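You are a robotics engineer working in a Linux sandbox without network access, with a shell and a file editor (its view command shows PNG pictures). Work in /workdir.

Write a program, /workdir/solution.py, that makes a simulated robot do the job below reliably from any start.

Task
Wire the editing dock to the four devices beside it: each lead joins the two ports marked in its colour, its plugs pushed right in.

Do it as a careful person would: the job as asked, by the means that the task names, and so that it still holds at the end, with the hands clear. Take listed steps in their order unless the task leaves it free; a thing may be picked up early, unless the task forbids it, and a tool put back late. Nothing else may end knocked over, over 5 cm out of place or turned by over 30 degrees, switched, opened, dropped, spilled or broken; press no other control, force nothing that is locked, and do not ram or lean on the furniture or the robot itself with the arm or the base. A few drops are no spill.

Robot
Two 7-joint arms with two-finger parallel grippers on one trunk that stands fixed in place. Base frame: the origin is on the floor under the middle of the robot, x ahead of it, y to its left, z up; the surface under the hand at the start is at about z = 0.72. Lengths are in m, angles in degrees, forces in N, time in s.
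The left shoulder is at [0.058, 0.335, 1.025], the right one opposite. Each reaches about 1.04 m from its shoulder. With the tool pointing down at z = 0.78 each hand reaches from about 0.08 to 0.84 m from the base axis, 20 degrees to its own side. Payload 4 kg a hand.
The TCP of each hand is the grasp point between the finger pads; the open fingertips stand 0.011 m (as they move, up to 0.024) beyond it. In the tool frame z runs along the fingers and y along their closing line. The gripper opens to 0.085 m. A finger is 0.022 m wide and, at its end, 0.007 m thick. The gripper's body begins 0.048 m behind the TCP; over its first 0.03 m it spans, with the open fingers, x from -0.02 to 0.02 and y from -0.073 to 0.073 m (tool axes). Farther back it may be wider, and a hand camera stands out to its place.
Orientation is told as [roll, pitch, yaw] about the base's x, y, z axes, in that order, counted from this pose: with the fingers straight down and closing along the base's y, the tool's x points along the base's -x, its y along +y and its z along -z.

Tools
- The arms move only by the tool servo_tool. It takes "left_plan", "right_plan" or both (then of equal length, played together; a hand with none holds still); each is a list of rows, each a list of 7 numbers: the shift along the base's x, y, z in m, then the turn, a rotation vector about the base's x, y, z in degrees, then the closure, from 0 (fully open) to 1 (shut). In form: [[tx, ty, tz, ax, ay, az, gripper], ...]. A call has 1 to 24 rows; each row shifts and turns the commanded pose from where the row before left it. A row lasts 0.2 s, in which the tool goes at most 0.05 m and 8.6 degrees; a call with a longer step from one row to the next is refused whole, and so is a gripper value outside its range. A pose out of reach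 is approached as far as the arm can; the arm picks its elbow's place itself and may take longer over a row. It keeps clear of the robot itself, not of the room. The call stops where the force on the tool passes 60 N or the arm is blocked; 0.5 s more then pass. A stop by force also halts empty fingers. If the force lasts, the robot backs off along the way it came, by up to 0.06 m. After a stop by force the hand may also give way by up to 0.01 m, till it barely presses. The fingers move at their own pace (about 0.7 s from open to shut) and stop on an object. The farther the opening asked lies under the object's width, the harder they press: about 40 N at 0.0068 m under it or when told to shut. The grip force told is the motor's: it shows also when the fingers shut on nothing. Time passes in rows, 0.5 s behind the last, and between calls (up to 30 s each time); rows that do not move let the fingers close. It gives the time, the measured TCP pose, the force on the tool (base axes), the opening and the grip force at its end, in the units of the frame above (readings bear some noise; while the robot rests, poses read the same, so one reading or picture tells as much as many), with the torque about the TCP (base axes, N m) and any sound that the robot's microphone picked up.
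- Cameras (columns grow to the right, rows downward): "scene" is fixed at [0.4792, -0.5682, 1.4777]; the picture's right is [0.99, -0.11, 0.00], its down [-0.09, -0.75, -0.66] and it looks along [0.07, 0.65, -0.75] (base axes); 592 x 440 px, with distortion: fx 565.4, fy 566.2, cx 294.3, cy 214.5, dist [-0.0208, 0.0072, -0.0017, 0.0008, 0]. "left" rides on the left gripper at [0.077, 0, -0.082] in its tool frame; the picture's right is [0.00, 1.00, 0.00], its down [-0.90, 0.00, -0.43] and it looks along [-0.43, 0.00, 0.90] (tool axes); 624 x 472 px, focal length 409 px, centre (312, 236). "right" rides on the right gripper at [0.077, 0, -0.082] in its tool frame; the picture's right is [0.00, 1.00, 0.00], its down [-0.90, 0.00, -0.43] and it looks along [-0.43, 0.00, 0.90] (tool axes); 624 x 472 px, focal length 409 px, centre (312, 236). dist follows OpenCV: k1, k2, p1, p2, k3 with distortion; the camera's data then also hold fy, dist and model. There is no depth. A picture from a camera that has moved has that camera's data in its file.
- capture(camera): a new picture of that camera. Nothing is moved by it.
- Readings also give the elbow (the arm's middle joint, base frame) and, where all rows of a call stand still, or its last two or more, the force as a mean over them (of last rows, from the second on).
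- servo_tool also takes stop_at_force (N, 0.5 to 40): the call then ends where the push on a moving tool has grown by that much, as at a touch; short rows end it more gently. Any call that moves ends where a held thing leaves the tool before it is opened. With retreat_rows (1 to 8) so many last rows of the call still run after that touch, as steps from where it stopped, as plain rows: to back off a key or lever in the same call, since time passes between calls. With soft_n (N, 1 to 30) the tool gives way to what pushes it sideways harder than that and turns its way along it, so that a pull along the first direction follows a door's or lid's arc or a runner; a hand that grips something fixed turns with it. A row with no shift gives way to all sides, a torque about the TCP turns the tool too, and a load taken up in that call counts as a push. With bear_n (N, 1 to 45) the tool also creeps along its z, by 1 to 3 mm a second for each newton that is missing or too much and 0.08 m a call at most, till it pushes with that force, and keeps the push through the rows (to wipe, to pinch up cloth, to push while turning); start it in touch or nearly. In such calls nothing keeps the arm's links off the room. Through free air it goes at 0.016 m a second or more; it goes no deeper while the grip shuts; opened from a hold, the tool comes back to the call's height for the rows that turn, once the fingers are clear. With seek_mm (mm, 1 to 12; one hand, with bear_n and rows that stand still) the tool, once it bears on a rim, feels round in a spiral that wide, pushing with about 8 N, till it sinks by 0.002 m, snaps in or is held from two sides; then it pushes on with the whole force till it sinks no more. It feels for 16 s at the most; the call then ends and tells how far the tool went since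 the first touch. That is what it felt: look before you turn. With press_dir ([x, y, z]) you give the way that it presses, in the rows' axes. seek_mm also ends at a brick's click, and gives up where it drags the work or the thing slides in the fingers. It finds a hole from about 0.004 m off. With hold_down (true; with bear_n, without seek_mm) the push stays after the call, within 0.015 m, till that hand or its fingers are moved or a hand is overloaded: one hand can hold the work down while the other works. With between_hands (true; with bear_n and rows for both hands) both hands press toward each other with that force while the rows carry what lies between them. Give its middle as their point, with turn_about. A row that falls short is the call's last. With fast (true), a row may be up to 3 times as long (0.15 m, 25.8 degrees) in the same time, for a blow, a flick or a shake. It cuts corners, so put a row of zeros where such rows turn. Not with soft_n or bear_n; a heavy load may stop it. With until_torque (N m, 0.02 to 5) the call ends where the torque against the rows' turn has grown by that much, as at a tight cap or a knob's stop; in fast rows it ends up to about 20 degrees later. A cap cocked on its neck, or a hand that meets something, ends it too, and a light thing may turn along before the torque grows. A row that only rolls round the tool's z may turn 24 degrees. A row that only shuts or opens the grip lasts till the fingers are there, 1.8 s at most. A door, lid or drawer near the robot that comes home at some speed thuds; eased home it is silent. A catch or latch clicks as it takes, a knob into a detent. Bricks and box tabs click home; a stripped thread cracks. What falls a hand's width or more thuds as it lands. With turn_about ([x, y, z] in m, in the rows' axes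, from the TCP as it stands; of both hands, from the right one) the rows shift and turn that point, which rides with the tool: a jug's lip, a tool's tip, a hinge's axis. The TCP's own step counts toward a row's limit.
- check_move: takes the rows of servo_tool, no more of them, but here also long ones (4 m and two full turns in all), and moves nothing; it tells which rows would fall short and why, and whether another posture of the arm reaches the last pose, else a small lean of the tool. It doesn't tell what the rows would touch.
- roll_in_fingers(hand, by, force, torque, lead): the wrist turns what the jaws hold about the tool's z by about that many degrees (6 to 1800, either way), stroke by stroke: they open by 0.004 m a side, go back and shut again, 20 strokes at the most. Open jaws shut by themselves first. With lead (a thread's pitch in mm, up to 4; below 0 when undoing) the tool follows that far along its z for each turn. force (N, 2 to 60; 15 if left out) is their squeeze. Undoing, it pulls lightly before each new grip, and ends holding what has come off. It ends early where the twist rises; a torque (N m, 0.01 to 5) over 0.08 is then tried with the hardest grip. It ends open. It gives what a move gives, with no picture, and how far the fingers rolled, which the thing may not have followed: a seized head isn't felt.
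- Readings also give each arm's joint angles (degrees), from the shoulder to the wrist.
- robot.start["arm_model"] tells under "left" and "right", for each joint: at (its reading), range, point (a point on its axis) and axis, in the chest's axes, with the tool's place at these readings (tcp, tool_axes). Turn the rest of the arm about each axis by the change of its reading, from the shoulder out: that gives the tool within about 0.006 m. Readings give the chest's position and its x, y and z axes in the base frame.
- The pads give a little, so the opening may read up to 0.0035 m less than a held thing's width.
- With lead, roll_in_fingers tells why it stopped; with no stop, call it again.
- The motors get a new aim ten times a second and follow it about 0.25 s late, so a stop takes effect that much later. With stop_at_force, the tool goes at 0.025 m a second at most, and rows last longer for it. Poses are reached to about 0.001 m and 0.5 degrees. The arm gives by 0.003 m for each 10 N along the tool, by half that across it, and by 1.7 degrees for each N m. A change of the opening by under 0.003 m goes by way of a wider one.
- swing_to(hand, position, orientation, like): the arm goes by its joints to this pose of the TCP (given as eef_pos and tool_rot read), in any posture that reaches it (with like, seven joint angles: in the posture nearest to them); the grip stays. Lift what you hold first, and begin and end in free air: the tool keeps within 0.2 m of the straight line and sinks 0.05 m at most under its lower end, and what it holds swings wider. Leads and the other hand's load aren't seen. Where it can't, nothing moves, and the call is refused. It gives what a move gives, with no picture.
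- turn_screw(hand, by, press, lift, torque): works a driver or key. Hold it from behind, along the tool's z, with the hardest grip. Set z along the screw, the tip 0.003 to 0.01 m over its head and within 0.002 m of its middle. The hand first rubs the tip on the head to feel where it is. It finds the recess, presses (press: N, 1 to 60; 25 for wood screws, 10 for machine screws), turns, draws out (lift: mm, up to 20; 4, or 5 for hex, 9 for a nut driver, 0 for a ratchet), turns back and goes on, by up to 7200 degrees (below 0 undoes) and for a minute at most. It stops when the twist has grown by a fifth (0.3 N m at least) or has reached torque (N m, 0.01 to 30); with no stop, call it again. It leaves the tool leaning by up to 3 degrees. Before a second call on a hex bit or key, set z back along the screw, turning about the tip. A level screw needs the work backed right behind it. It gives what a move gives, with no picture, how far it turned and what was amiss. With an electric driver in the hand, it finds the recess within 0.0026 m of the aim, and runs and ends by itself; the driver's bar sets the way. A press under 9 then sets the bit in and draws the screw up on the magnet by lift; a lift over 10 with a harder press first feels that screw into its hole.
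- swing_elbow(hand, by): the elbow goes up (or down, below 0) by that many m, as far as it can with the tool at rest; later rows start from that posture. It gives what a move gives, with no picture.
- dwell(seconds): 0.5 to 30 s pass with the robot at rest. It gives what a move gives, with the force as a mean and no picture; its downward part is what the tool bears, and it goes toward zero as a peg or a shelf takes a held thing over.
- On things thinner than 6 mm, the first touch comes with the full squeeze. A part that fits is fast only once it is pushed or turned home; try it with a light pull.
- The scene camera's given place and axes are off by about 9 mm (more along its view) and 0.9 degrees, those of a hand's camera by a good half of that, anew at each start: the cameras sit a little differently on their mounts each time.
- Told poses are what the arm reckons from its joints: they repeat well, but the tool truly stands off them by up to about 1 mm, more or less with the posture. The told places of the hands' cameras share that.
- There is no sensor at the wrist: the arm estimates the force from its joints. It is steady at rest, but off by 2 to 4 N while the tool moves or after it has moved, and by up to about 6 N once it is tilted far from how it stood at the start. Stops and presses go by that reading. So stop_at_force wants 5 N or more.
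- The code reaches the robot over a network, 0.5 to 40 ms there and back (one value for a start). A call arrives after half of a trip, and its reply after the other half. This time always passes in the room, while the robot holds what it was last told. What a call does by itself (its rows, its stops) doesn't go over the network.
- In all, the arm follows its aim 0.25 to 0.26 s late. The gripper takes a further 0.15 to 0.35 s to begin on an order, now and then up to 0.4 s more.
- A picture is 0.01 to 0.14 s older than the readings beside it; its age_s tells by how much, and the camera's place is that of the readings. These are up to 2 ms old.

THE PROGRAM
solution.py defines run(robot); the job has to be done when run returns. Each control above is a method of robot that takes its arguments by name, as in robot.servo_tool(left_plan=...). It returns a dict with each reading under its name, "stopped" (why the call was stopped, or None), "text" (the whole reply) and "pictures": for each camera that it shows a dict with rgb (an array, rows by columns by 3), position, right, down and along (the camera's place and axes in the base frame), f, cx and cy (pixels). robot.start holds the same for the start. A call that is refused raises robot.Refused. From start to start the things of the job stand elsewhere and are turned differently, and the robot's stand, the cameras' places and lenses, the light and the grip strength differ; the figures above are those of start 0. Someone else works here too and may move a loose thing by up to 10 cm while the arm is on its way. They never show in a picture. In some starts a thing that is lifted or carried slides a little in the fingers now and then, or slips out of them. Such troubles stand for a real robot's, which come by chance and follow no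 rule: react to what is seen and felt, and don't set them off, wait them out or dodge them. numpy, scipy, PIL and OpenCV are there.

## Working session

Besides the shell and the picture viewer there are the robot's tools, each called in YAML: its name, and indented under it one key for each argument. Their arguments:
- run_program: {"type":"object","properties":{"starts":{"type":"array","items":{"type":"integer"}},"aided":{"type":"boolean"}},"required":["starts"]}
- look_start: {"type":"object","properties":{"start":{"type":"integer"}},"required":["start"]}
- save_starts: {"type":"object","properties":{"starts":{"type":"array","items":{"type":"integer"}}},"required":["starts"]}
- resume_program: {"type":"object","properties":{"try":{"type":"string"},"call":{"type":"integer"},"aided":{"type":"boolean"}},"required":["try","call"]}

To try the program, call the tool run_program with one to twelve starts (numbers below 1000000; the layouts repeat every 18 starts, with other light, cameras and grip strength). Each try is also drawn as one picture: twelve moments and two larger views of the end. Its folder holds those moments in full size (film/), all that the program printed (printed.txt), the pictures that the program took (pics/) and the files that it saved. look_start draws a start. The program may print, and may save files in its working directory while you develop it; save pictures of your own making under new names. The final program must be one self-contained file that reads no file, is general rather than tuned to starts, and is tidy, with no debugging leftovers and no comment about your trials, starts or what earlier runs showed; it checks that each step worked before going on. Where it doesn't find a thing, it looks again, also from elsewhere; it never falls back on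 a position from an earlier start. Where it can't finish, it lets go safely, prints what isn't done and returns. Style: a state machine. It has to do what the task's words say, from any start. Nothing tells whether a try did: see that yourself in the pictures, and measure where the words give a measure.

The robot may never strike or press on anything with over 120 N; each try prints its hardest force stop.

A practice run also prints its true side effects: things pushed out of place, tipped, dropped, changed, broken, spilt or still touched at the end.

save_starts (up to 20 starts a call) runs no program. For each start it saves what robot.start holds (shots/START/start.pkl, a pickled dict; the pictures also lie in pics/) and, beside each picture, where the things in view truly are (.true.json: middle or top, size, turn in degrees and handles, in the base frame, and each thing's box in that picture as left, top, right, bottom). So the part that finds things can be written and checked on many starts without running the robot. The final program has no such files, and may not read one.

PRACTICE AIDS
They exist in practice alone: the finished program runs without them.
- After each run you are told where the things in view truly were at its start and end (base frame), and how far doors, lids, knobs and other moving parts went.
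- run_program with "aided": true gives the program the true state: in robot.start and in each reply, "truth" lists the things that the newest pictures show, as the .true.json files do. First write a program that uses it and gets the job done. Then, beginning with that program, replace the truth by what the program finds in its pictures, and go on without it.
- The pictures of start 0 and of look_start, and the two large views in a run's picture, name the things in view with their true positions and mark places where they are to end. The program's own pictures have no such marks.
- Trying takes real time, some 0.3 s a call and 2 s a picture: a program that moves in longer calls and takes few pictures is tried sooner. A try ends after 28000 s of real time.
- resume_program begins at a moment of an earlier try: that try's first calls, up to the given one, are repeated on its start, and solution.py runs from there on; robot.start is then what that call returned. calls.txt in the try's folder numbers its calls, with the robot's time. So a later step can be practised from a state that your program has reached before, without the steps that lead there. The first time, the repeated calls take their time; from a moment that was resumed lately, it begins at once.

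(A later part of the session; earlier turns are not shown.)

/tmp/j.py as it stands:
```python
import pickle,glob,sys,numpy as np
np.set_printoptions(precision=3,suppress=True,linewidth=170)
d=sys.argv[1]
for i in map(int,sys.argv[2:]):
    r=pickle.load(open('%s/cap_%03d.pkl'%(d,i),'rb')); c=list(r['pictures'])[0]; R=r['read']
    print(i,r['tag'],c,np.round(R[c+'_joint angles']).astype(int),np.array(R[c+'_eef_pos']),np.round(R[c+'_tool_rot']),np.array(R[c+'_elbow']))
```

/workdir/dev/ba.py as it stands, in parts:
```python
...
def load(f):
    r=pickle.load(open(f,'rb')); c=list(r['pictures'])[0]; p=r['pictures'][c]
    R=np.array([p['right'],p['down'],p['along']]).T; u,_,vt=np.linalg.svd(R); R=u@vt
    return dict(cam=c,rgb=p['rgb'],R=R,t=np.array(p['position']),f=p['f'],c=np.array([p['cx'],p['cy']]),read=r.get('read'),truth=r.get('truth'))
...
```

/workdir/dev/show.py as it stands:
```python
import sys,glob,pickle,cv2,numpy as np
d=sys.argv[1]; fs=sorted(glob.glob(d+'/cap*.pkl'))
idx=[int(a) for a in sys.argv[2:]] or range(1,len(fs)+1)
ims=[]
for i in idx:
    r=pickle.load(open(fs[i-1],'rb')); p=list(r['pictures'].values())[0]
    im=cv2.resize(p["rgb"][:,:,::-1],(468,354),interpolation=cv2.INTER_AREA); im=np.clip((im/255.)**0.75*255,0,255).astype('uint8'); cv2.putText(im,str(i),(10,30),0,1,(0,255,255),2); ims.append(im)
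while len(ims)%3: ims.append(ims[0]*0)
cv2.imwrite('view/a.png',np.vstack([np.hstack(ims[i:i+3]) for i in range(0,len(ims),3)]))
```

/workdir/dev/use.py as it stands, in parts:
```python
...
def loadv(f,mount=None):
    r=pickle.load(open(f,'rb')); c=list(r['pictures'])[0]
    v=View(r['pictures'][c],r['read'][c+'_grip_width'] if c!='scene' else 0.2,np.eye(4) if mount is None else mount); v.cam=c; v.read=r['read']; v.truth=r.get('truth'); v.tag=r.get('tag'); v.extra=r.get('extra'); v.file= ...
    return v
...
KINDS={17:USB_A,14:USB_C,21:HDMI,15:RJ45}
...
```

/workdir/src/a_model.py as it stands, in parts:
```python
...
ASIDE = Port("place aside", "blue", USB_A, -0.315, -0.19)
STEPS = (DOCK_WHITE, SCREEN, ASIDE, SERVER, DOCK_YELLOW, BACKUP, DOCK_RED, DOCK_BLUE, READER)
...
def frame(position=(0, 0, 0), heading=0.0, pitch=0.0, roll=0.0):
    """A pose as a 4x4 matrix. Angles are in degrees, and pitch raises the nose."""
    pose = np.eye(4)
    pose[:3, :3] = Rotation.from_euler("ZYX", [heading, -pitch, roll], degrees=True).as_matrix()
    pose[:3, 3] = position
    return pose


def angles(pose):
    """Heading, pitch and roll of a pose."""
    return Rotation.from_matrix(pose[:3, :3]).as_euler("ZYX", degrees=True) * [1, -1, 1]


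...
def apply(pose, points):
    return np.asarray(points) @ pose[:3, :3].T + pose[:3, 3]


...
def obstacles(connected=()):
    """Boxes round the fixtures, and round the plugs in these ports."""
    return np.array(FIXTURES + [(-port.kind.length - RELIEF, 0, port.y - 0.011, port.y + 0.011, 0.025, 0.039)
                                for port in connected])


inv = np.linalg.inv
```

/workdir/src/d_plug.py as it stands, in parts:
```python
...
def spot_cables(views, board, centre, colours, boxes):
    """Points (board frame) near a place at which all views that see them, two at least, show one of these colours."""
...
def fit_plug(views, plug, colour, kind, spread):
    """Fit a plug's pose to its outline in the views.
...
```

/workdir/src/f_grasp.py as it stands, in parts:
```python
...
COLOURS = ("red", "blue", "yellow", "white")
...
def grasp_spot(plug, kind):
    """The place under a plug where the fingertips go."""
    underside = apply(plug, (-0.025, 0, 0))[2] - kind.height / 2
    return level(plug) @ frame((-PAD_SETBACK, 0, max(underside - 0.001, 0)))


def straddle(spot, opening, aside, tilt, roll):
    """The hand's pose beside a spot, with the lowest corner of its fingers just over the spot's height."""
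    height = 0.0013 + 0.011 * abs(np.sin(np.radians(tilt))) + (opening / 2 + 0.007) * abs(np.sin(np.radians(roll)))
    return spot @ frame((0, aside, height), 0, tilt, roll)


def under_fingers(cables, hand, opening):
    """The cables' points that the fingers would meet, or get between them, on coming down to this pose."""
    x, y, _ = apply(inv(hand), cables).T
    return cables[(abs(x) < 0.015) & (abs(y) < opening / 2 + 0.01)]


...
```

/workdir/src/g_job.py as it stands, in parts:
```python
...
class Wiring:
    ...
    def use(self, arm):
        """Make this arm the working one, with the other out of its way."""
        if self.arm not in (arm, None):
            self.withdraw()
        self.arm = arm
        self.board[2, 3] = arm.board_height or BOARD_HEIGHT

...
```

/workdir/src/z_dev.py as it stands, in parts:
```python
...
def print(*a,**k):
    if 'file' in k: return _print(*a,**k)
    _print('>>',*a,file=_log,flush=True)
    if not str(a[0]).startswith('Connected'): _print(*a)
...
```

```bash
cd /workdir && grep -n "dock (yellow) try 1" -A12 runs/017_start29/log.txt | cut -c1-200; grep -n "card reader try 1" -A26 runs/017_start29/log.txt | grep -v "seen 0.[0-4]"| cut -c1-200;  grep -n "dock (red) try 1" -A45 runs/017_start30/log.txt | grep -v "seen 0.[0-4]"| cut -c1-250 | head -40; python dev/show.py runs/017_start29 30 36 37 38 62 67 69 87 96; cp view/a.png view/b.png; python dev/show.py runs/017_start31 46 51 57
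```

```text
121:===== dock (yellow) try 1
122-find_plug right t=199 c=133 
123-   pic 36 right
124-   board 7 rings [ 1.  -0.5  0. ] [-0.3 -0.   0. ]
125-   fit yellow RJ45 1 seen 1.00 at [-126.7  100.     6.4] [81.2  0.8 -0.9] moved [-0.8 -0.6 -0.1] [-1.3  0.8 -0.9] err [0.5 0.7 0.3] [ 0.1  0.8 -0.9]
126-approach right t=202 c=135 
127-   pic 37 right
128-   pic 38 right
129-   fit yellow RJ45 2 seen 0.97 at [-127.7   98.9    6.6] [81.6 -1.3 -0.8] moved [-1.3  0.8  0.2] [ 0.4 -2.1  0.1] err [-0.8  1.5  0.5] [ 0.5 -1.3 -0.8]
130-next_port right t=207 c=139 
131-===== dock (yellow) try 2
132-find_plug right t=207 c=139 
133-   pic 39 right
260:===== card reader try 1
261-find_plug right t=362 c=243 
262-   pic 67 left
263-   board 3 rings [ 0.1 -0.6  0. ] [ 0.1 -0.   0. ]
264-   fit blue USB-C 1 seen 0.96 at [-166.6  155.3    4.4] [115.8   0.   -0.5] moved [-1.1  1.8 -0.1] [ 3.3  0.  -0.5] err [-10.3  13.7  -2.8] [68.7  0.  -0.5]
265-   fit blue USB-C 1 seen 0.53 at [-141.3  -16.2    4.7] [-150.3    0.1   -0.1] moved [0.7 0.9 0.2] [-0.3  0.1 -0.1] err [-142.4  -39.3  -22. ] [-150.4    1.8   -1.1]
266-   fit blue USB-C 1 seen 0.56 at [-141.5  -16.4    4.6] [-150.7   -0.2   -0.2] moved [-2.9  1.   0.1] [-0.7 -0.2 -0.2] err [-142.6  -39.5  -22.1] [-150.8    1.6   -1.1]
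267-   fit blue USB-C 1 seen 0.51 at [-141.1  -16.1    4.8] [-150.2    0.1   -0.1] moved [4.5 0.9 0.3] [-0.2  0.1 -0.1] err [-142.2  -39.2  -22. ] [-150.3    1.8   -1.1]
268-approach left t=368 c=246 
269-   pic 68 left
270-   pic 69 left
271-   fit blue USB-C 2 seen 0.52 at [-165.6  159.2    8.3] [112.7   0.6   1.3] moved [ 3.1 -2.7  3.8] [-3.1  0.6  1.8] err [-6.7 15.6  1.1] [65.5  0.6  1.3]
272-take left t=374 c=250 slide 12 aside 0 tilt 15 roll 0 [ -41  -83 -170]
273->> The fingers missed the plug for the card reader.
274-let_go left t=381 c=255 
275-next_port left t=384 c=257 
276-===== card reader try 2
277-find_plug left t=384 c=257 
278-   pic 70 left
279-   board 5 rings [-0.5 -0.2 -0. ] [-0. -0.  0.]
280-   fit blue USB-C 1 seen 0.98 at [-166.2  157.2    4.5] [114.6  -0.1  -0.2] moved [-1.3  1.4 -0. ] [ 2.1 -0.1 -0.2] err [-30.   -0.4  -3.7] [179.5  -0.1  -0.2]
281-approach left t=388 c=259 
282-   pic 71 left
283-   pic 72 left
284-   fit blue USB-C 2 seen 0.86 at [-166.5  158.2    9.2] [115.2   1.2   4.2] moved [ 1.1 -0.2  4.8] [0.6 1.3 4.4] err [-31.   -0.3   1. ] [-179.9    1.2    4.2]
285-take left t=393 c=263 slide 12 aside 0 tilt 15 roll 0 [ -42  -83 -170]
286->> The fingers missed the plug for the card reader.
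181:===== dock (red) try 1
182-find_plug left t=289 c=185 
183-   pic 47 right
184-   board 5 rings [-2.1 -1.6  0. ] [-0.4 -0.   0. ]
185-   fit red USB-A 1 seen 1.00 at [-94.5  53.1   4.9] [-66.1   0.3   0.1] moved [-0.6  1.  -0.1] [1.4 0.3 0.1] err [-0.1  0.4 -0.1] [-0.5  0.3  0.1]
186-approach right t=294 c=188 
187-   pic 48 right
188-   pic 49 right
189-   fit red USB-A 2 seen 0.86 at [-97.   58.3  10.3] [-65.   -3.2   1.8] moved [-5.8 -0.1  5.4] [ 1.1 -3.6  1.7] err [-5.9  0.3  5.3] [ 0.6 -3.2  1.8]
190-take right t=299 c=192 slide 0 aside 0 tilt 15 roll 0 [ -42  -82 -122]
191-carry right t=306 c=197 w 0.0168 held [17.9  0.  -4.5] [ -0.  -18.4   0.9] dev [-0.4 -0.2  0.2] [ 0.1  0.2 -0.1]
192-aim right t=307 c=198  [ -42  -79 -122]
193-   pic 50 right
194-   fit red USB-A 1 seen 0.65 at [-87.3  71.   47.3] [ 0.8 -2.2  0.9] moved [-3.1  0.2 -1. ] [ 0.9 -2.2  0.8] err [-9.2  0.8  4. ] [ 1.4 -5.2  1. ]
195-   board 1 rings [-0.6 -0.9  0. ] [-0. -0.  0.]
196-insert right t=310 c=200 w 0.0168 held [14.7  0.2 -4.5] [  1.  -20.6   2.1] [-51 -57 -76]
197-   call 202 right F [-6.1 -1.3 -0.3] w 0.0168  []
198-   call 203 right F [-7.8 -0.2 -1.1] w 0.0168  []
199-   call 204 right F [-6.8  2.7 -3.8] w 0.0168  []
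200-   call 205 right F [1.6 0.3 0.1] w 0.0 stopped in row 3 (right hand): the held thing left the tool; the commanded pose is now the measured one ['the right tool went since the first touch: [0.0063, 0.0, -0.0031]']
201-let_go right t=325 c=205 
202-next_port right t=328 c=207 
203-check_port right t=328 c=207 
204-   pic 51 right
205-   board 5 rings [-0.9  1.3  0. ] [ 0.1 -0.   0. ]
206-   fit red USB-A 1 seen 1.00 at [-12.2  70.5  32. ] [ 1.2  0.3 -0.1] moved [-11.2  -0.   -0. ] [ 1.2  0.3 -0.1] err [-3.7  0.4  6.1] [ -0.  -22.7  -0.1]
207-   fit red USB-A 1 seen 1.00 at [-11.6  70.5  31.5] [ 1.3  2.1 -0.1] moved [-5.6 -0.  -0. ] [ 1.3  0.1 -0.1] err [-3.4  0.4  5.4] [  0.  -20.9  -0.1]
208-   fit red USB-A 1 seen 0.95 at [-9.3 70.5 29.7] [ 1.4 14.8 -0.4] moved [ 0.2 -0.  -0.1] [ 1.4 -0.2 -0. ] err [-2.   0.3  2.9] [ 0.2 -8.2 -0.3]
209-approach right t=330 c=209 
210-   pic 52 right
211-   pic 53 right
212-   fit red USB-A 2 seen 0.72 at [-9.1 70.4 28.7] [ 1.8 12.  -2.8] moved [ 3.1 -0.1 -3.3] [ 0.5 11.8 -2.7] err [-2.2  0.3  1.8] [  0.5 -11.   -2.6]
213-take right t=333 c=213 slide 0 aside 0 tilt 15 roll 0 [-54 -66 -56]
214-carry right t=339 c=217 w 0.0171 held [19.3 -0.   1.5] [ 0.  -3.  -1.5] dev [-0.   0.2  0.7] [0.5 0.  0.2]
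215-aim right t=340 c=218  [-50 -58 -61]
216-   pic 54 right
217-   fit red USB-A 1 seen 0.78 at [-87.   71.1  49. ] [-1.1  3.7 -1.2] moved [-1.7  0.3  1.3] [-1.   3.5 -1.1] err [-4.1  1.1  2.9] [ 0.7 -7.3 -1. ]
218-   board 0 rings [0. 0. 0.] [ 0. -0.  0.]
219-   board 0 rings [0. 0. 0.] [ 0. -0.  0.]
220-   pic 55 right
```

View /workdir/view/b.png

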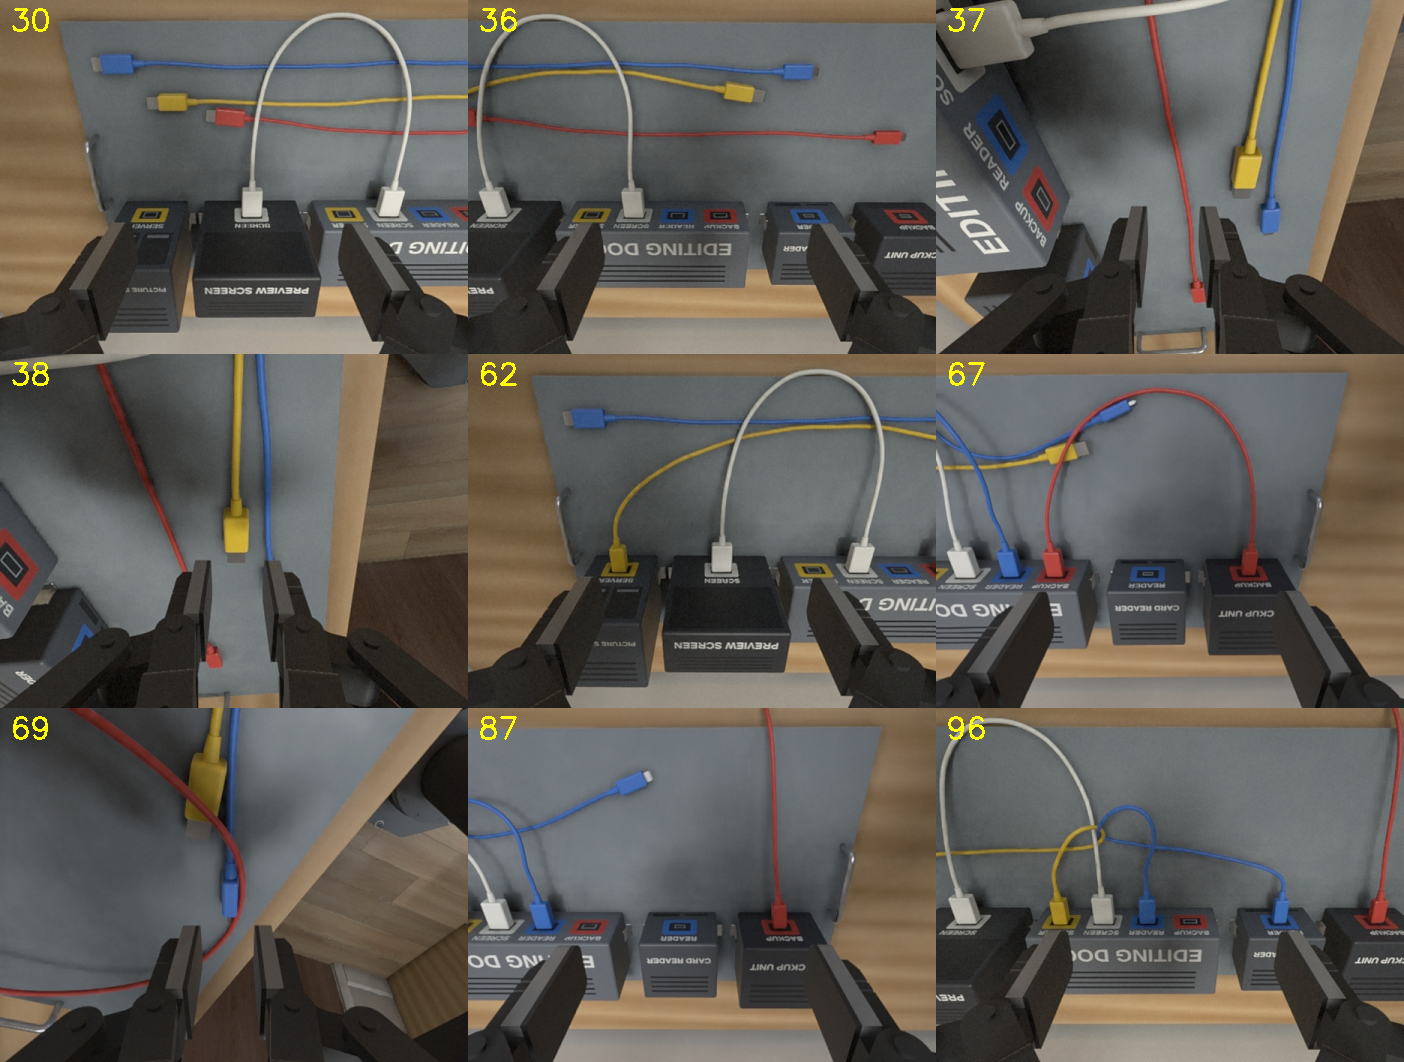

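View /workdir/view/a.png

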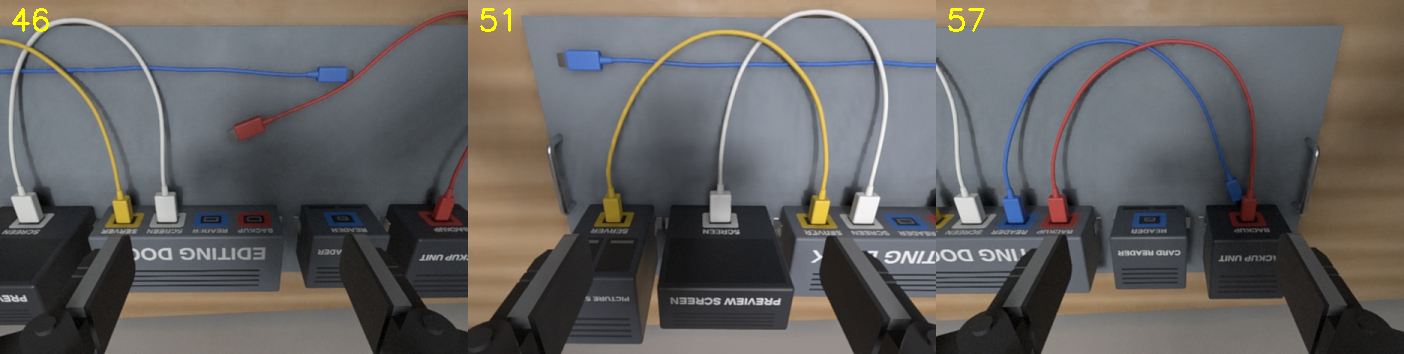

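```bash
cd /workdir && for d in runs/01[467]_*; do echo -n "$d "; awk '/===== card reader try 1/{f=1} f&&/fit blue USB-C 1 seen (0\.[6-9]|1)/{print; exit}' $d/log.txt | sed 's/moved.*//; s/.*seen//'; done; sed -i 's/,done)$/,obstacles(done))/' dev/t10.py; python dev/t10.py runs/017_start29 | head -7; python /tmp/j.py runs/017_start30 47 48 49; python dev/t10.py runs/017_start2[568] runs/017_start3[0127] | grep yellow
```

```text
runs/014_start22  0.76 at [-67.6 281.3   4.5] [37.6 -0.7  0.2] 
runs/016_start24  0.83 at [-72.7  60.7   4.9] [87.7  1.4  0.2] 
runs/016_start27  1.00 at [-23.9 112.    4.3] [63.7 -0.2  0.1] 
runs/016_start37  1.00 at [-153.7  265.3    4.3] [89.3  0.1  0. ] 
runs/016_start41  0.98 at [-21.3 265.9   4.5] [31.9 -0.2 -0. ] 
runs/017_start25  0.72 at [-57.3 285.    4.4] [37.5 -0.3 -0.1] 
runs/017_start26  0.83 at [-63.3 293.4   4.2] [45.5 -0.6  0.1] 
runs/017_start28  0.79 at [-66.6 291.1   4.2] [41.  -0.5  0.4] 
runs/017_start29  0.96 at [-166.6  155.3    4.4] [115.8   0.   -0.5] 
runs/017_start30  0.60 at [-68.5 276.    4.3] [37.5 -0.2  0.1] 
runs/017_start31  1.00 at [ -9.  269.7   4.7] [23.6 -0.3 -0.1] 
runs/017_start32  0.77 at [-65.5 291.3   4.2] [45.6 -0.5  0.2] 
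runs/017_start37  0.83 at [-63.2 278.2   4.3] [53.1 -0.7  0.3] 
start29 17 dock (white) 4418 0/0 0/0 0/0 0/0 0/0 0/0 0/0 0/0 0.10s
start29 23 preview screen 7429 0/0 0/0 0/0 0/0 52/30 339/400 724/1115 801/1463 0.09s
start29 28 place aside 9207 0/0 0/0 0/31 10/217 74/299 124/188 98/49 9/1 0.16s
start29 31 picture server 9293 0/0 0/0 0/0 63/80 371/1190 632/2331 542/2380 288/1607 0.16s
start29 37 dock (yellow) 4537 121/74 181/73 209/53 213/46 211/44 213/40 216/44 217/42 0.16s
start29 40 dock (yellow) 4229 132/63 187/57 207/40 209/35 206/31 209/30 216/30 218/31 0.16s
start29 43 dock (yellow) 4643 124/69 179/68 211/51 217/46 213/43 213/38 217/34 217/31 0.16s
47 find_plug right [   7   59  -63   48 -129  -92  -47] [ 0.629 -0.057  0.954] [-0. -1.  2.] [ 0.417 -0.294  1.244]
48 approach right [  18   60  -44   66 -128  -77 -129] [ 0.58  -0.037  0.831] [  0. -15. -64.] [ 0.405 -0.225  1.242]
49 approach right [  22   66  -42   52 -127  -82 -122] [ 0.625 -0.02   0.814] [ -0. -15. -64.] [ 0.419 -0.196  1.198]
start25 37 dock (yellow) 3611 0/0 1/1 23/11 70/19 121/27 152/21 167/24 164/29 0.22s
start26 37 dock (yellow) 4397 0/0 0/0 0/0 22/11 72/32 154/44 210/53 222/69 0.22s
start28 37 dock (yellow) 4995 0/0 0/0 0/0 0/0 0/0 1/10 39/59 122/114 0.22s
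start30 37 dock (yellow) 3777 0/0 0/0 5/1 34/8 87/10 143/19 186/19 189/22 0.20s
start31 36 dock (yellow) 3785 29/6 77/19 132/30 172/30 191/29 195/29 191/32 192/30 0.24s
start32 37 dock (yellow) 4051 0/0 0/0 0/2 18/19 61/48 123/74 177/90 182/74 0.25s
start37 30 dock (yellow) 3920 15/3 48/8 88/10 119/8 131/3 145/12 145/15 140/12 0.24s
```

```bash
cd /workdir && cat > dev/t11.py <<'EOF'
exec(open('/workdir/dev/use.py').read())
# three-view fit against two-view fit, and heights of cable points under the fingers
def truth_of(v,P,colour):
    best=None
    for t in v.truth or []:
        if t['name']==colour+' plug':
            k=KINDS[round(t['size'][0]*1000)]
            T=frame(t['centre'],t['yaw']+90,t['tilt']-90)@frame((t['size'][2]/2-k.tip,0,0)); T[:3,3]+=v.extra['bias']
            if best is None or np.linalg.norm(T[:3,3]-P[:3,3])<np.linalg.norm(best[:3,3]-P[:3,3]): best=T
    return best
E=[]
for d in sys.argv[1:]:
    fs=sorted(glob.glob(d+'/cap*.pkl'))[:66]; vs=[loadv(f) for f in fs]
    for i,v in enumerate(vs[:-1]):
        if v.tag=='approach' and vs[i-1].tag in('find_plug','check_port') and vs[i+1].tag=='approach':
            views=vs[i-1:i+2]
            for w in views: w.mount=w.extra['mount']
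            e=v.extra; B=e['board']; port=STEPS[e['port']]; plug=e['plug']
            T=truth_of(views[2],B@plug,port.colour)
            if T is None: continue
            r=[]
            for vv,sp in ((views[1:],(0.004,0.003,0.002,4,5,4)),(views,(0.004,0.003,0.002,4,5,4)),(views,(0.003,0.002,0.001,4,5,4))):
                P,seen=fit_plug(vv,B@plug,port.colour,port.kind,sp); D=inv(T)@P@frame((-0.018,0,0)); r.append(np.r_[D[:3,3]*1e3+[18,0,0],angles(D),seen])
            E.append(r)
            same=views[0].cam==views[1].cam
            if abs(np.array(r)[:,:3]).max()>2.5: print(d[-7:],i+1,port.name,same,*[x.round(1) for x in r])
            C=spot_cables(views,B,apply(plug,(-0.035,0,0)),[c for c in COLOURS if c!=port.colour],obstacles({STEPS[k] for k in e['done']}-{ASIDE}))
            U=under_fingers(C,straddle(grasp_spot(plug,port.kind),port.kind.width+0.008,0,15,0),port.kind.width+0.008)
            if len(U)>10: print('   cables',d[-7:],i+1,port.name,np.bincount(np.round(U[:,2]/0.003).astype(int),minlength=12)[1:])
E=np.array(E); print(len(E)); print('mean',E.mean(0).round(2)); print('std',E.std(0).round(2))
EOF
python dev/t11.py runs/017_start2[5689] runs/017_start3[0127] runs/016_start41
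```

```text
   cables start25 59 card reader [  0   0   0   0   0  25  70 122 142 104  43]
   cables start26 58 card reader [  0   0   0   8  37  83 112 120  76  33   5]
start28 17 dock (white) True [ 2.6  0.2 -1.   0.4  0.1  0.4  0.9] [1.2 0.1 0.4 0.6 0.7 1.  0.7] [1.2 0.1 0.3 0.6 0.8 0.9 0.8]
start28 28 place aside True [ 1.8 -1.6 -1.2 -0.4 -1.8  0.2  1. ] [ 2.9 -1.3 -2.4  0.3 -1.9  3.9  0.7] [ 2.8 -1.3 -2.2 -0.  -2.4  0.8  0.7]
start28 31 picture server True [ 2.4 -1.6 -3.8 -0.6  0.1 -0.3  1. ] [ 2.  -1.6 -3.4 -0.4  0.4  0.1  0.8] [ 1.9 -1.6 -3.2 -0.4 -0.  -0.1  0.8]
start28 48 dock (red) True [ 3.2 -0.1 -1.9  1.1 -0.4  1.2  1. ] [ 1.2 -0.1  0.6  0.7 -1.8 -1.6  0.7] [ 1.3 -0.2  0.4  0.7 -1.5 -1.6  0.7]
   cables start28 60 card reader [  0   0   0   0   0   0   9  44  87 111  83]
   cables start29 37 dock (yellow) [86 95 59 14  0  0  0  0  0  0  0]
   cables start29 40 dock (yellow) [98 89 51  6  0  0  0  0  0  0  0]
   cables start29 43 dock (yellow) [86 93 56 12  0  0  0  0  0  0  0]
   cables start29 46 dock (yellow) [105  88  42   0   0   0   0   0   0   0   0]
   cables start29 49 dock (yellow) [90 91 53  9  0  0  0  0  0  0  0]
start30 17 dock (white) False [ 1.3 -0.1 -2.2 -0.9 -4.8 -0.3  0.8] [ 1.5 -0.1 -2.6 -1.  -3.9  0.1  0.8] [ 1.4 -0.1 -2.4 -1.1 -4.4 -0.   0.8]
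start30 23 preview screen True [-3.5 -0.2  3.   1.3 -2.4  0.7  0.8] [-2.7  0.   2.6  0.6 -1.3  0.9  0.7] [-1.   0.4  0.9 -0.   0.4 -0.5  0.5]
start30 31 picture server True [-3.9 -0.4  2.8 -0.  -1.8 -0.2  0.9] [-2.5 -0.3  1.8 -0.  -3.9  1.3  0.5] [-0.1 -0.3  0.1 -0.  -6.4  2.7  0.6]
start30 42 backup unit True [-0.   1.3  2.6  0.1 -1.2 -0.7  0.9] [ 0.6  1.2  2.6 -0.4 -2.6 -2.2  0.8] [ 0.8  1.1  2.2 -0.5 -2.4 -2.8  0.8]
start30 48 dock (red) True [-5.9  0.1  6.3  0.6 -3.2  1.8  0.9] [-0.4  0.1  1.7  0.5 -6.   3.3  0.6] [-0.4  0.1  1.2  0.5 -4.9  3.7  0.6]
start30 52 dock (red) True [ -1.8   0.1   5.2   0.5 -11.   -2.6   0.7] [ -1.5   0.2   5.3   0.6 -12.8  -2.1   0.8] [ -1.9   0.2   9.6   0.  -20.3  -3.4   0.7]
start30 63 card reader True [ 3.6  1.4 -0.1  0.3 -0.1  5.5  0.9] [3.1 1.3 0.  0.4 0.5 4.5 0.8] [2.6 1.3 0.3 0.3 1.  5.1 0.8]
   cables start30 63 card reader [ 0  0  0  0 10 45 90 99 68 25  5]
   cables start31 36 dock (yellow) [42 35 19  0  0  0  0  0  0  0  0]
start32 23 preview screen True [ 0.1 -0.2  2.7  0.9 -1.5  0.3  1. ] [ 0.5 -0.1  2.4  0.8 -1.5  0.7  1. ] [ 0.6 -0.   2.3  0.8 -1.4  0.6  1. ]
   cables start32 60 card reader [  0   0   0   0   4  35  81 118 104  43   4]
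   cables start37 30 dock (yellow) [28 20  8  0  0  0  0  0  0  0  0]
   cables start37 52 card reader [ 0  0  0  0  0  6 43 80 68 27  3]
   cables start41 51 card reader [ 0  0  0  0  0  0  2  6 11 13  9]
84
mean [[ 0.21  0.09  0.9   0.28 -1.36  0.06  0.95]
 [ 0.15  0.08  1.01  0.24 -1.46 -0.05  0.87]
 [ 0.27  0.1   0.92  0.24 -1.52 -0.08  0.86]]
std [[1.44 0.72 1.32 0.42 1.34 1.14 0.07]
 [0.95 0.69 1.09 0.45 1.72 1.76 0.12]
 [0.84 0.67 1.3  0.52 2.54 1.79 0.13]]
```

```bash
cd /workdir && python - <<'EOF'
import pickle,glob,numpy as np
np.set_printoptions(precision=2,suppress=True,linewidth=200)
for d in sorted(glob.glob('runs/017*')):
    ages=[];mv=[]
    for f in sorted(glob.glob(d+'/cap*.pkl'))[:60]:
        r=pickle.load(open(f,'rb')); c=list(r['pictures'])[0]; p=r['pictures'][c]
        ages.append(p.get('age_s',-1))
    print(d,np.array(ages)[[16,17,22,23,30,31,47,48]],min(ages),max(ages))
EOF
grep -h " abs " runs/017_start30/log.txt runs/017_start28/log.txt | cut -c1-170; grep -m1 bias runs/017_start30/log.txt;  grep -m1 bias runs/017_start28/log.txt; grep "fit .* 1 seen" runs/017_start30/log.txt | grep -E "seen (0.[6-9]|1)" | sed 's/moved.*err/err/' | head -30
```

```text
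runs/017_start25 [0.04 0.03 0.05 0.04 0.03 0.05 0.04 0.04] 0.024 0.056
runs/017_start26 [0.04 0.03 0.06 0.06 0.04 0.03 0.05 0.04] 0.023 0.056
runs/017_start28 [0.1  0.1  0.12 0.12 0.12 0.12 0.11 0.11] 0.097 0.133
runs/017_start29 [0.02 0.03 0.02 0.05 0.04 0.04 0.05 0.03] 0.017 0.052
runs/017_start30 [0.14 0.14 0.13 0.12 0.11 0.11 0.11 0.11] 0.104 0.139
runs/017_start31 [0.04 0.04 0.03 0.03 0.03 0.02 0.02 0.03] 0.021 0.054
runs/017_start32 [0.03 0.05 0.05 0.05 0.05 0.04 0.03 0.03] 0.023 0.057
runs/017_start37 [0.03 0.04 0.04 0.03 0.04 0.03 0.03 0.02] 0.021 0.054
   board 23 rings [-4.4  2.6  1.2] [-0.2 -0.   0. ] abs [ 736.9 -105.1  732.2] [ 1.7 -0.   0. ] mount [ 1.1 -1.6  5. ] [ 0.2 -0.4  0.1]
   board 22 rings [ 0.  0. -0.] [-0. -0.  0.] abs [ 737.  -105.   732.2] [ 1.7 -0.   0. ] mount [ 1.1 -1.6  5. ] [ 0.2 -0.4  0.1]
   board 32 rings [-4.7  5.4 -0.5] [ 0.4 -0.   0. ] abs [ 739.6 -103.5  730.5] [ 2. -0.  0.] mount [ 4.4 -0.5 -4.5] [-0.3 -0.2  0.5]
   board 33 rings [-0.1  0.1  0. ] [ 0.1 -0.   0. ] abs [ 739.5 -103.4  729.6] [ 2.1 -0.   0. ] mount [ 4.3 -1.4 -4. ] [-0.3 -0.2  0.5]
   board 27 rings [ 9.9  1.2 -3.1] [ 0.2 -0.   0. ] abs [717.3  25.2 727.9] [ 1.5 -0.   0. ] mount [-1.4  2.1  1.1] [-0.1 -0.2 -0.6]
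   board 29 rings [ 0.6 -0.2 -0. ] [-0.2 -0.   0. ] abs [717.9  25.  730. ] [ 1.3 -0.   0. ] mount [-1.1  4.3 -0.1] [ 0.  -0.1 -0.5]
   board 28 rings [ 3.4  5.8 -2.9] [ 0.7 -0.   0. ] abs [718.   27.9 728.1] [ 2.2 -0.   0. ] mount [3.4 2.4 4.7] [-0.5 -0.4  0.4]
   board 28 rings [ 0.1  0.  -0. ] [-0. -0.  0.] abs [718.1  27.9 729.1] [ 2.2 -0.   0. ] mount [3.6 3.3 4.1] [-0.5 -0.4  0.5]
next_port left t=74 c=43 bias [array([-0.4,  0.3,  1.2]), array([-0.4,  0.6, -1.8])]
next_port left t=72 c=43 bias [array([-0.1, -0.5,  0.8]), array([-0.3, -0.3, -1.5])]
   fit white HDMI 1 seen 1.00 at [-45.7 204.8   5.2] [89.8  0.3  0.3] err [1.4 0.2 0.6] [-0.2  0.3  0.3]
   fit white HDMI 1 seen 0.61 at [-87.  -23.7  49.3] [0.2 4.  0.5] err [-0.8  0.7 -1.8] [ 0.2 -0.   0.5]
   fit white HDMI 1 seen 1.00 at [ -0.1 -23.1  32.2] [ 0.2  0.7 -0.1] err [-1.7  0.   0.2] [-0.1  0.7 -0.1]
   fit white HDMI 1 seen 1.00 at [  0.2 -23.1  32. ] [ 0.2  2.2 -0.1] err [-1.4  0.1 -0. ] [-0.1  2.2 -0.1]
   fit white HDMI 1 seen 0.90 at [  1.  -23.1  32.4] [ 0.5 14.6 -0.2] err [-0.6  0.   0.4] [ 0.2 14.6 -0.2]
   fit white HDMI 1 seen 0.98 at [ -42.5 -261.     5.2] [-76.2  -0.3   0.1] err [ 0.3 -2.4  0.1] [ 0.6 -0.3  0.1]
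   fit white HDMI 1 seen 0.69 at [ -81.  -172.5   47.8] [-0.1  1.8  0.4] err [-3.7  0.2  0.4] [ 0.7 -0.2  0.4]
   fit white HDMI 1 seen 1.00 at [   0.  -171.9   32.1] [-0.2  0.3 -0. ] err [-2.1  0.1  0.1] [-0.5  0.3 -0. ]
   fit white HDMI 1 seen 1.00 at [   0.3 -171.8   31.9] [-0.2  1.8 -0.1] err [-1.8  0.1 -0.1] [-0.5  1.8 -0.1]
   fit white HDMI 1 seen 0.90 at [   1.  -171.8   32.4] [-0.1 14.8 -0.1] err [-1.1  0.1  0.4] [-0.4 14.8 -0.1]
   fit blue USB-A 1 seen 1.00 at [-154.2 -204.7    4.8] [-89.9  -0.1   0.2] err [ 0.5 -1.9 -0.2] [-0.2 -0.1  0.2]
   fit yellow RJ45 1 seen 1.00 at [-118.  -265.4    6.2] [-90.3   0.3   0.9] err [ 0.7 -2.1  0.2] [-0.6  0.3  0.9]
   fit yellow RJ45 1 seen 0.70 at [ -85.5 -283.2   47.6] [ 0.1 -0.7 -0. ] err [-5.   0.7  1.3] [ 0.7 -2.7  0. ]
   fit yellow RJ45 1 seen 1.00 at [  -0.2 -283.1   32. ] [-0.2 -0.  -0. ] err [-1.6 -0.5 -0.2] [-0.4 -1.  -0. ]
   fit yellow RJ45 1 seen 1.00 at [   0.1 -283.1   31.9] [-0.2  1.9 -0. ] err [-1.4 -0.5 -0.3] [-0.4  0.9 -0. ]
   fit yellow RJ45 1 seen 0.96 at [   0.3 -283.1   33.4] [-0.1 14.9  0. ] err [-1.1 -0.5  1.2] [-0.3 13.9  0. ]
   fit yellow RJ45 1 seen 1.00 at [-125.2  100.4    6.5] [80.9  1.1 -1.4] err [0.1 0.8 0.5] [-0.4  1.1 -1.4]
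   fit yellow RJ45 1 seen 1.00 at [ -0.3 -70.3  32. ] [-0.1 -0.1 -0.1] err [-2.4  0.3 -0.2] [-0.4 -1.1 -0.1]
   fit yellow RJ45 1 seen 1.00 at [ -0.1 -70.3  31.9] [-0.   1.9 -0.1] err [-2.1  0.3 -0.3] [-0.3  0.9 -0.1]
   fit red USB-C 1 seen 1.00 at [-81.8 260.8   4.2] [90.1 -0.2  0. ] err [ 1.4 -0.4  0.6] [ 0.2 -0.2  0. ]
   fit red USB-A 1 seen 0.76 at [-81.8 260.6   4.2] [90.3  0.   0. ] err [ 1.2 -0.4  0.6] [0.3 0.  0. ]
   fit red USB-C 1 seen 0.72 at [-84.  275.4  48.4] [ 0.3 -1.   0.1] err [0.6 0.9 1.5] [ 0.3 -2.   0.1]
   fit red USB-C 1 seen 1.00 at [ -0.6 275.5  32. ] [-0.6  0.1 -0.2] err [0.2 0.9 0.9] [ 0.4 -1.9 -0.2]
   fit red USB-C 1 seen 1.00 at [ -0.4 275.6  31.9] [-0.5  2.  -0.2] err [0.4 0.9 0.8] [ 0.5 -0.  -0.1]
   fit red USB-C 1 seen 0.96 at [  0.8 275.6  31.7] [-0.4 14.9 -0. ] err [1.6 0.9 0.5] [ 0.6 12.9 -0. ]
   fit red USB-A 1 seen 1.00 at [-94.5  53.1   4.9] [-66.1   0.3   0.1] err [-0.1  0.4 -0.1] [-0.5  0.3  0.1]
   fit red USB-A 1 seen 0.65 at [-87.3  71.   47.3] [ 0.8 -2.2  0.9] err [-9.2  0.8  4. ] [ 1.4 -5.2  1. ]
   fit red USB-A 1 seen 1.00 at [-12.2  70.5  32. ] [ 1.2  0.3 -0.1] err [-3.7  0.4  6.1] [ -0.  -22.7  -0.1]
   fit red USB-A 1 seen 1.00 at [-11.6  70.5  31.5] [ 1.3  2.1 -0.1] err [-3.4  0.4  5.4] [  0.  -20.9  -0.1]
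   fit red USB-A 1 seen 0.95 at [-9.3 70.5 29.7] [ 1.4 14.8 -0.4] err [-2.   0.3  2.9] [ 0.2 -8.2 -0.3]
```

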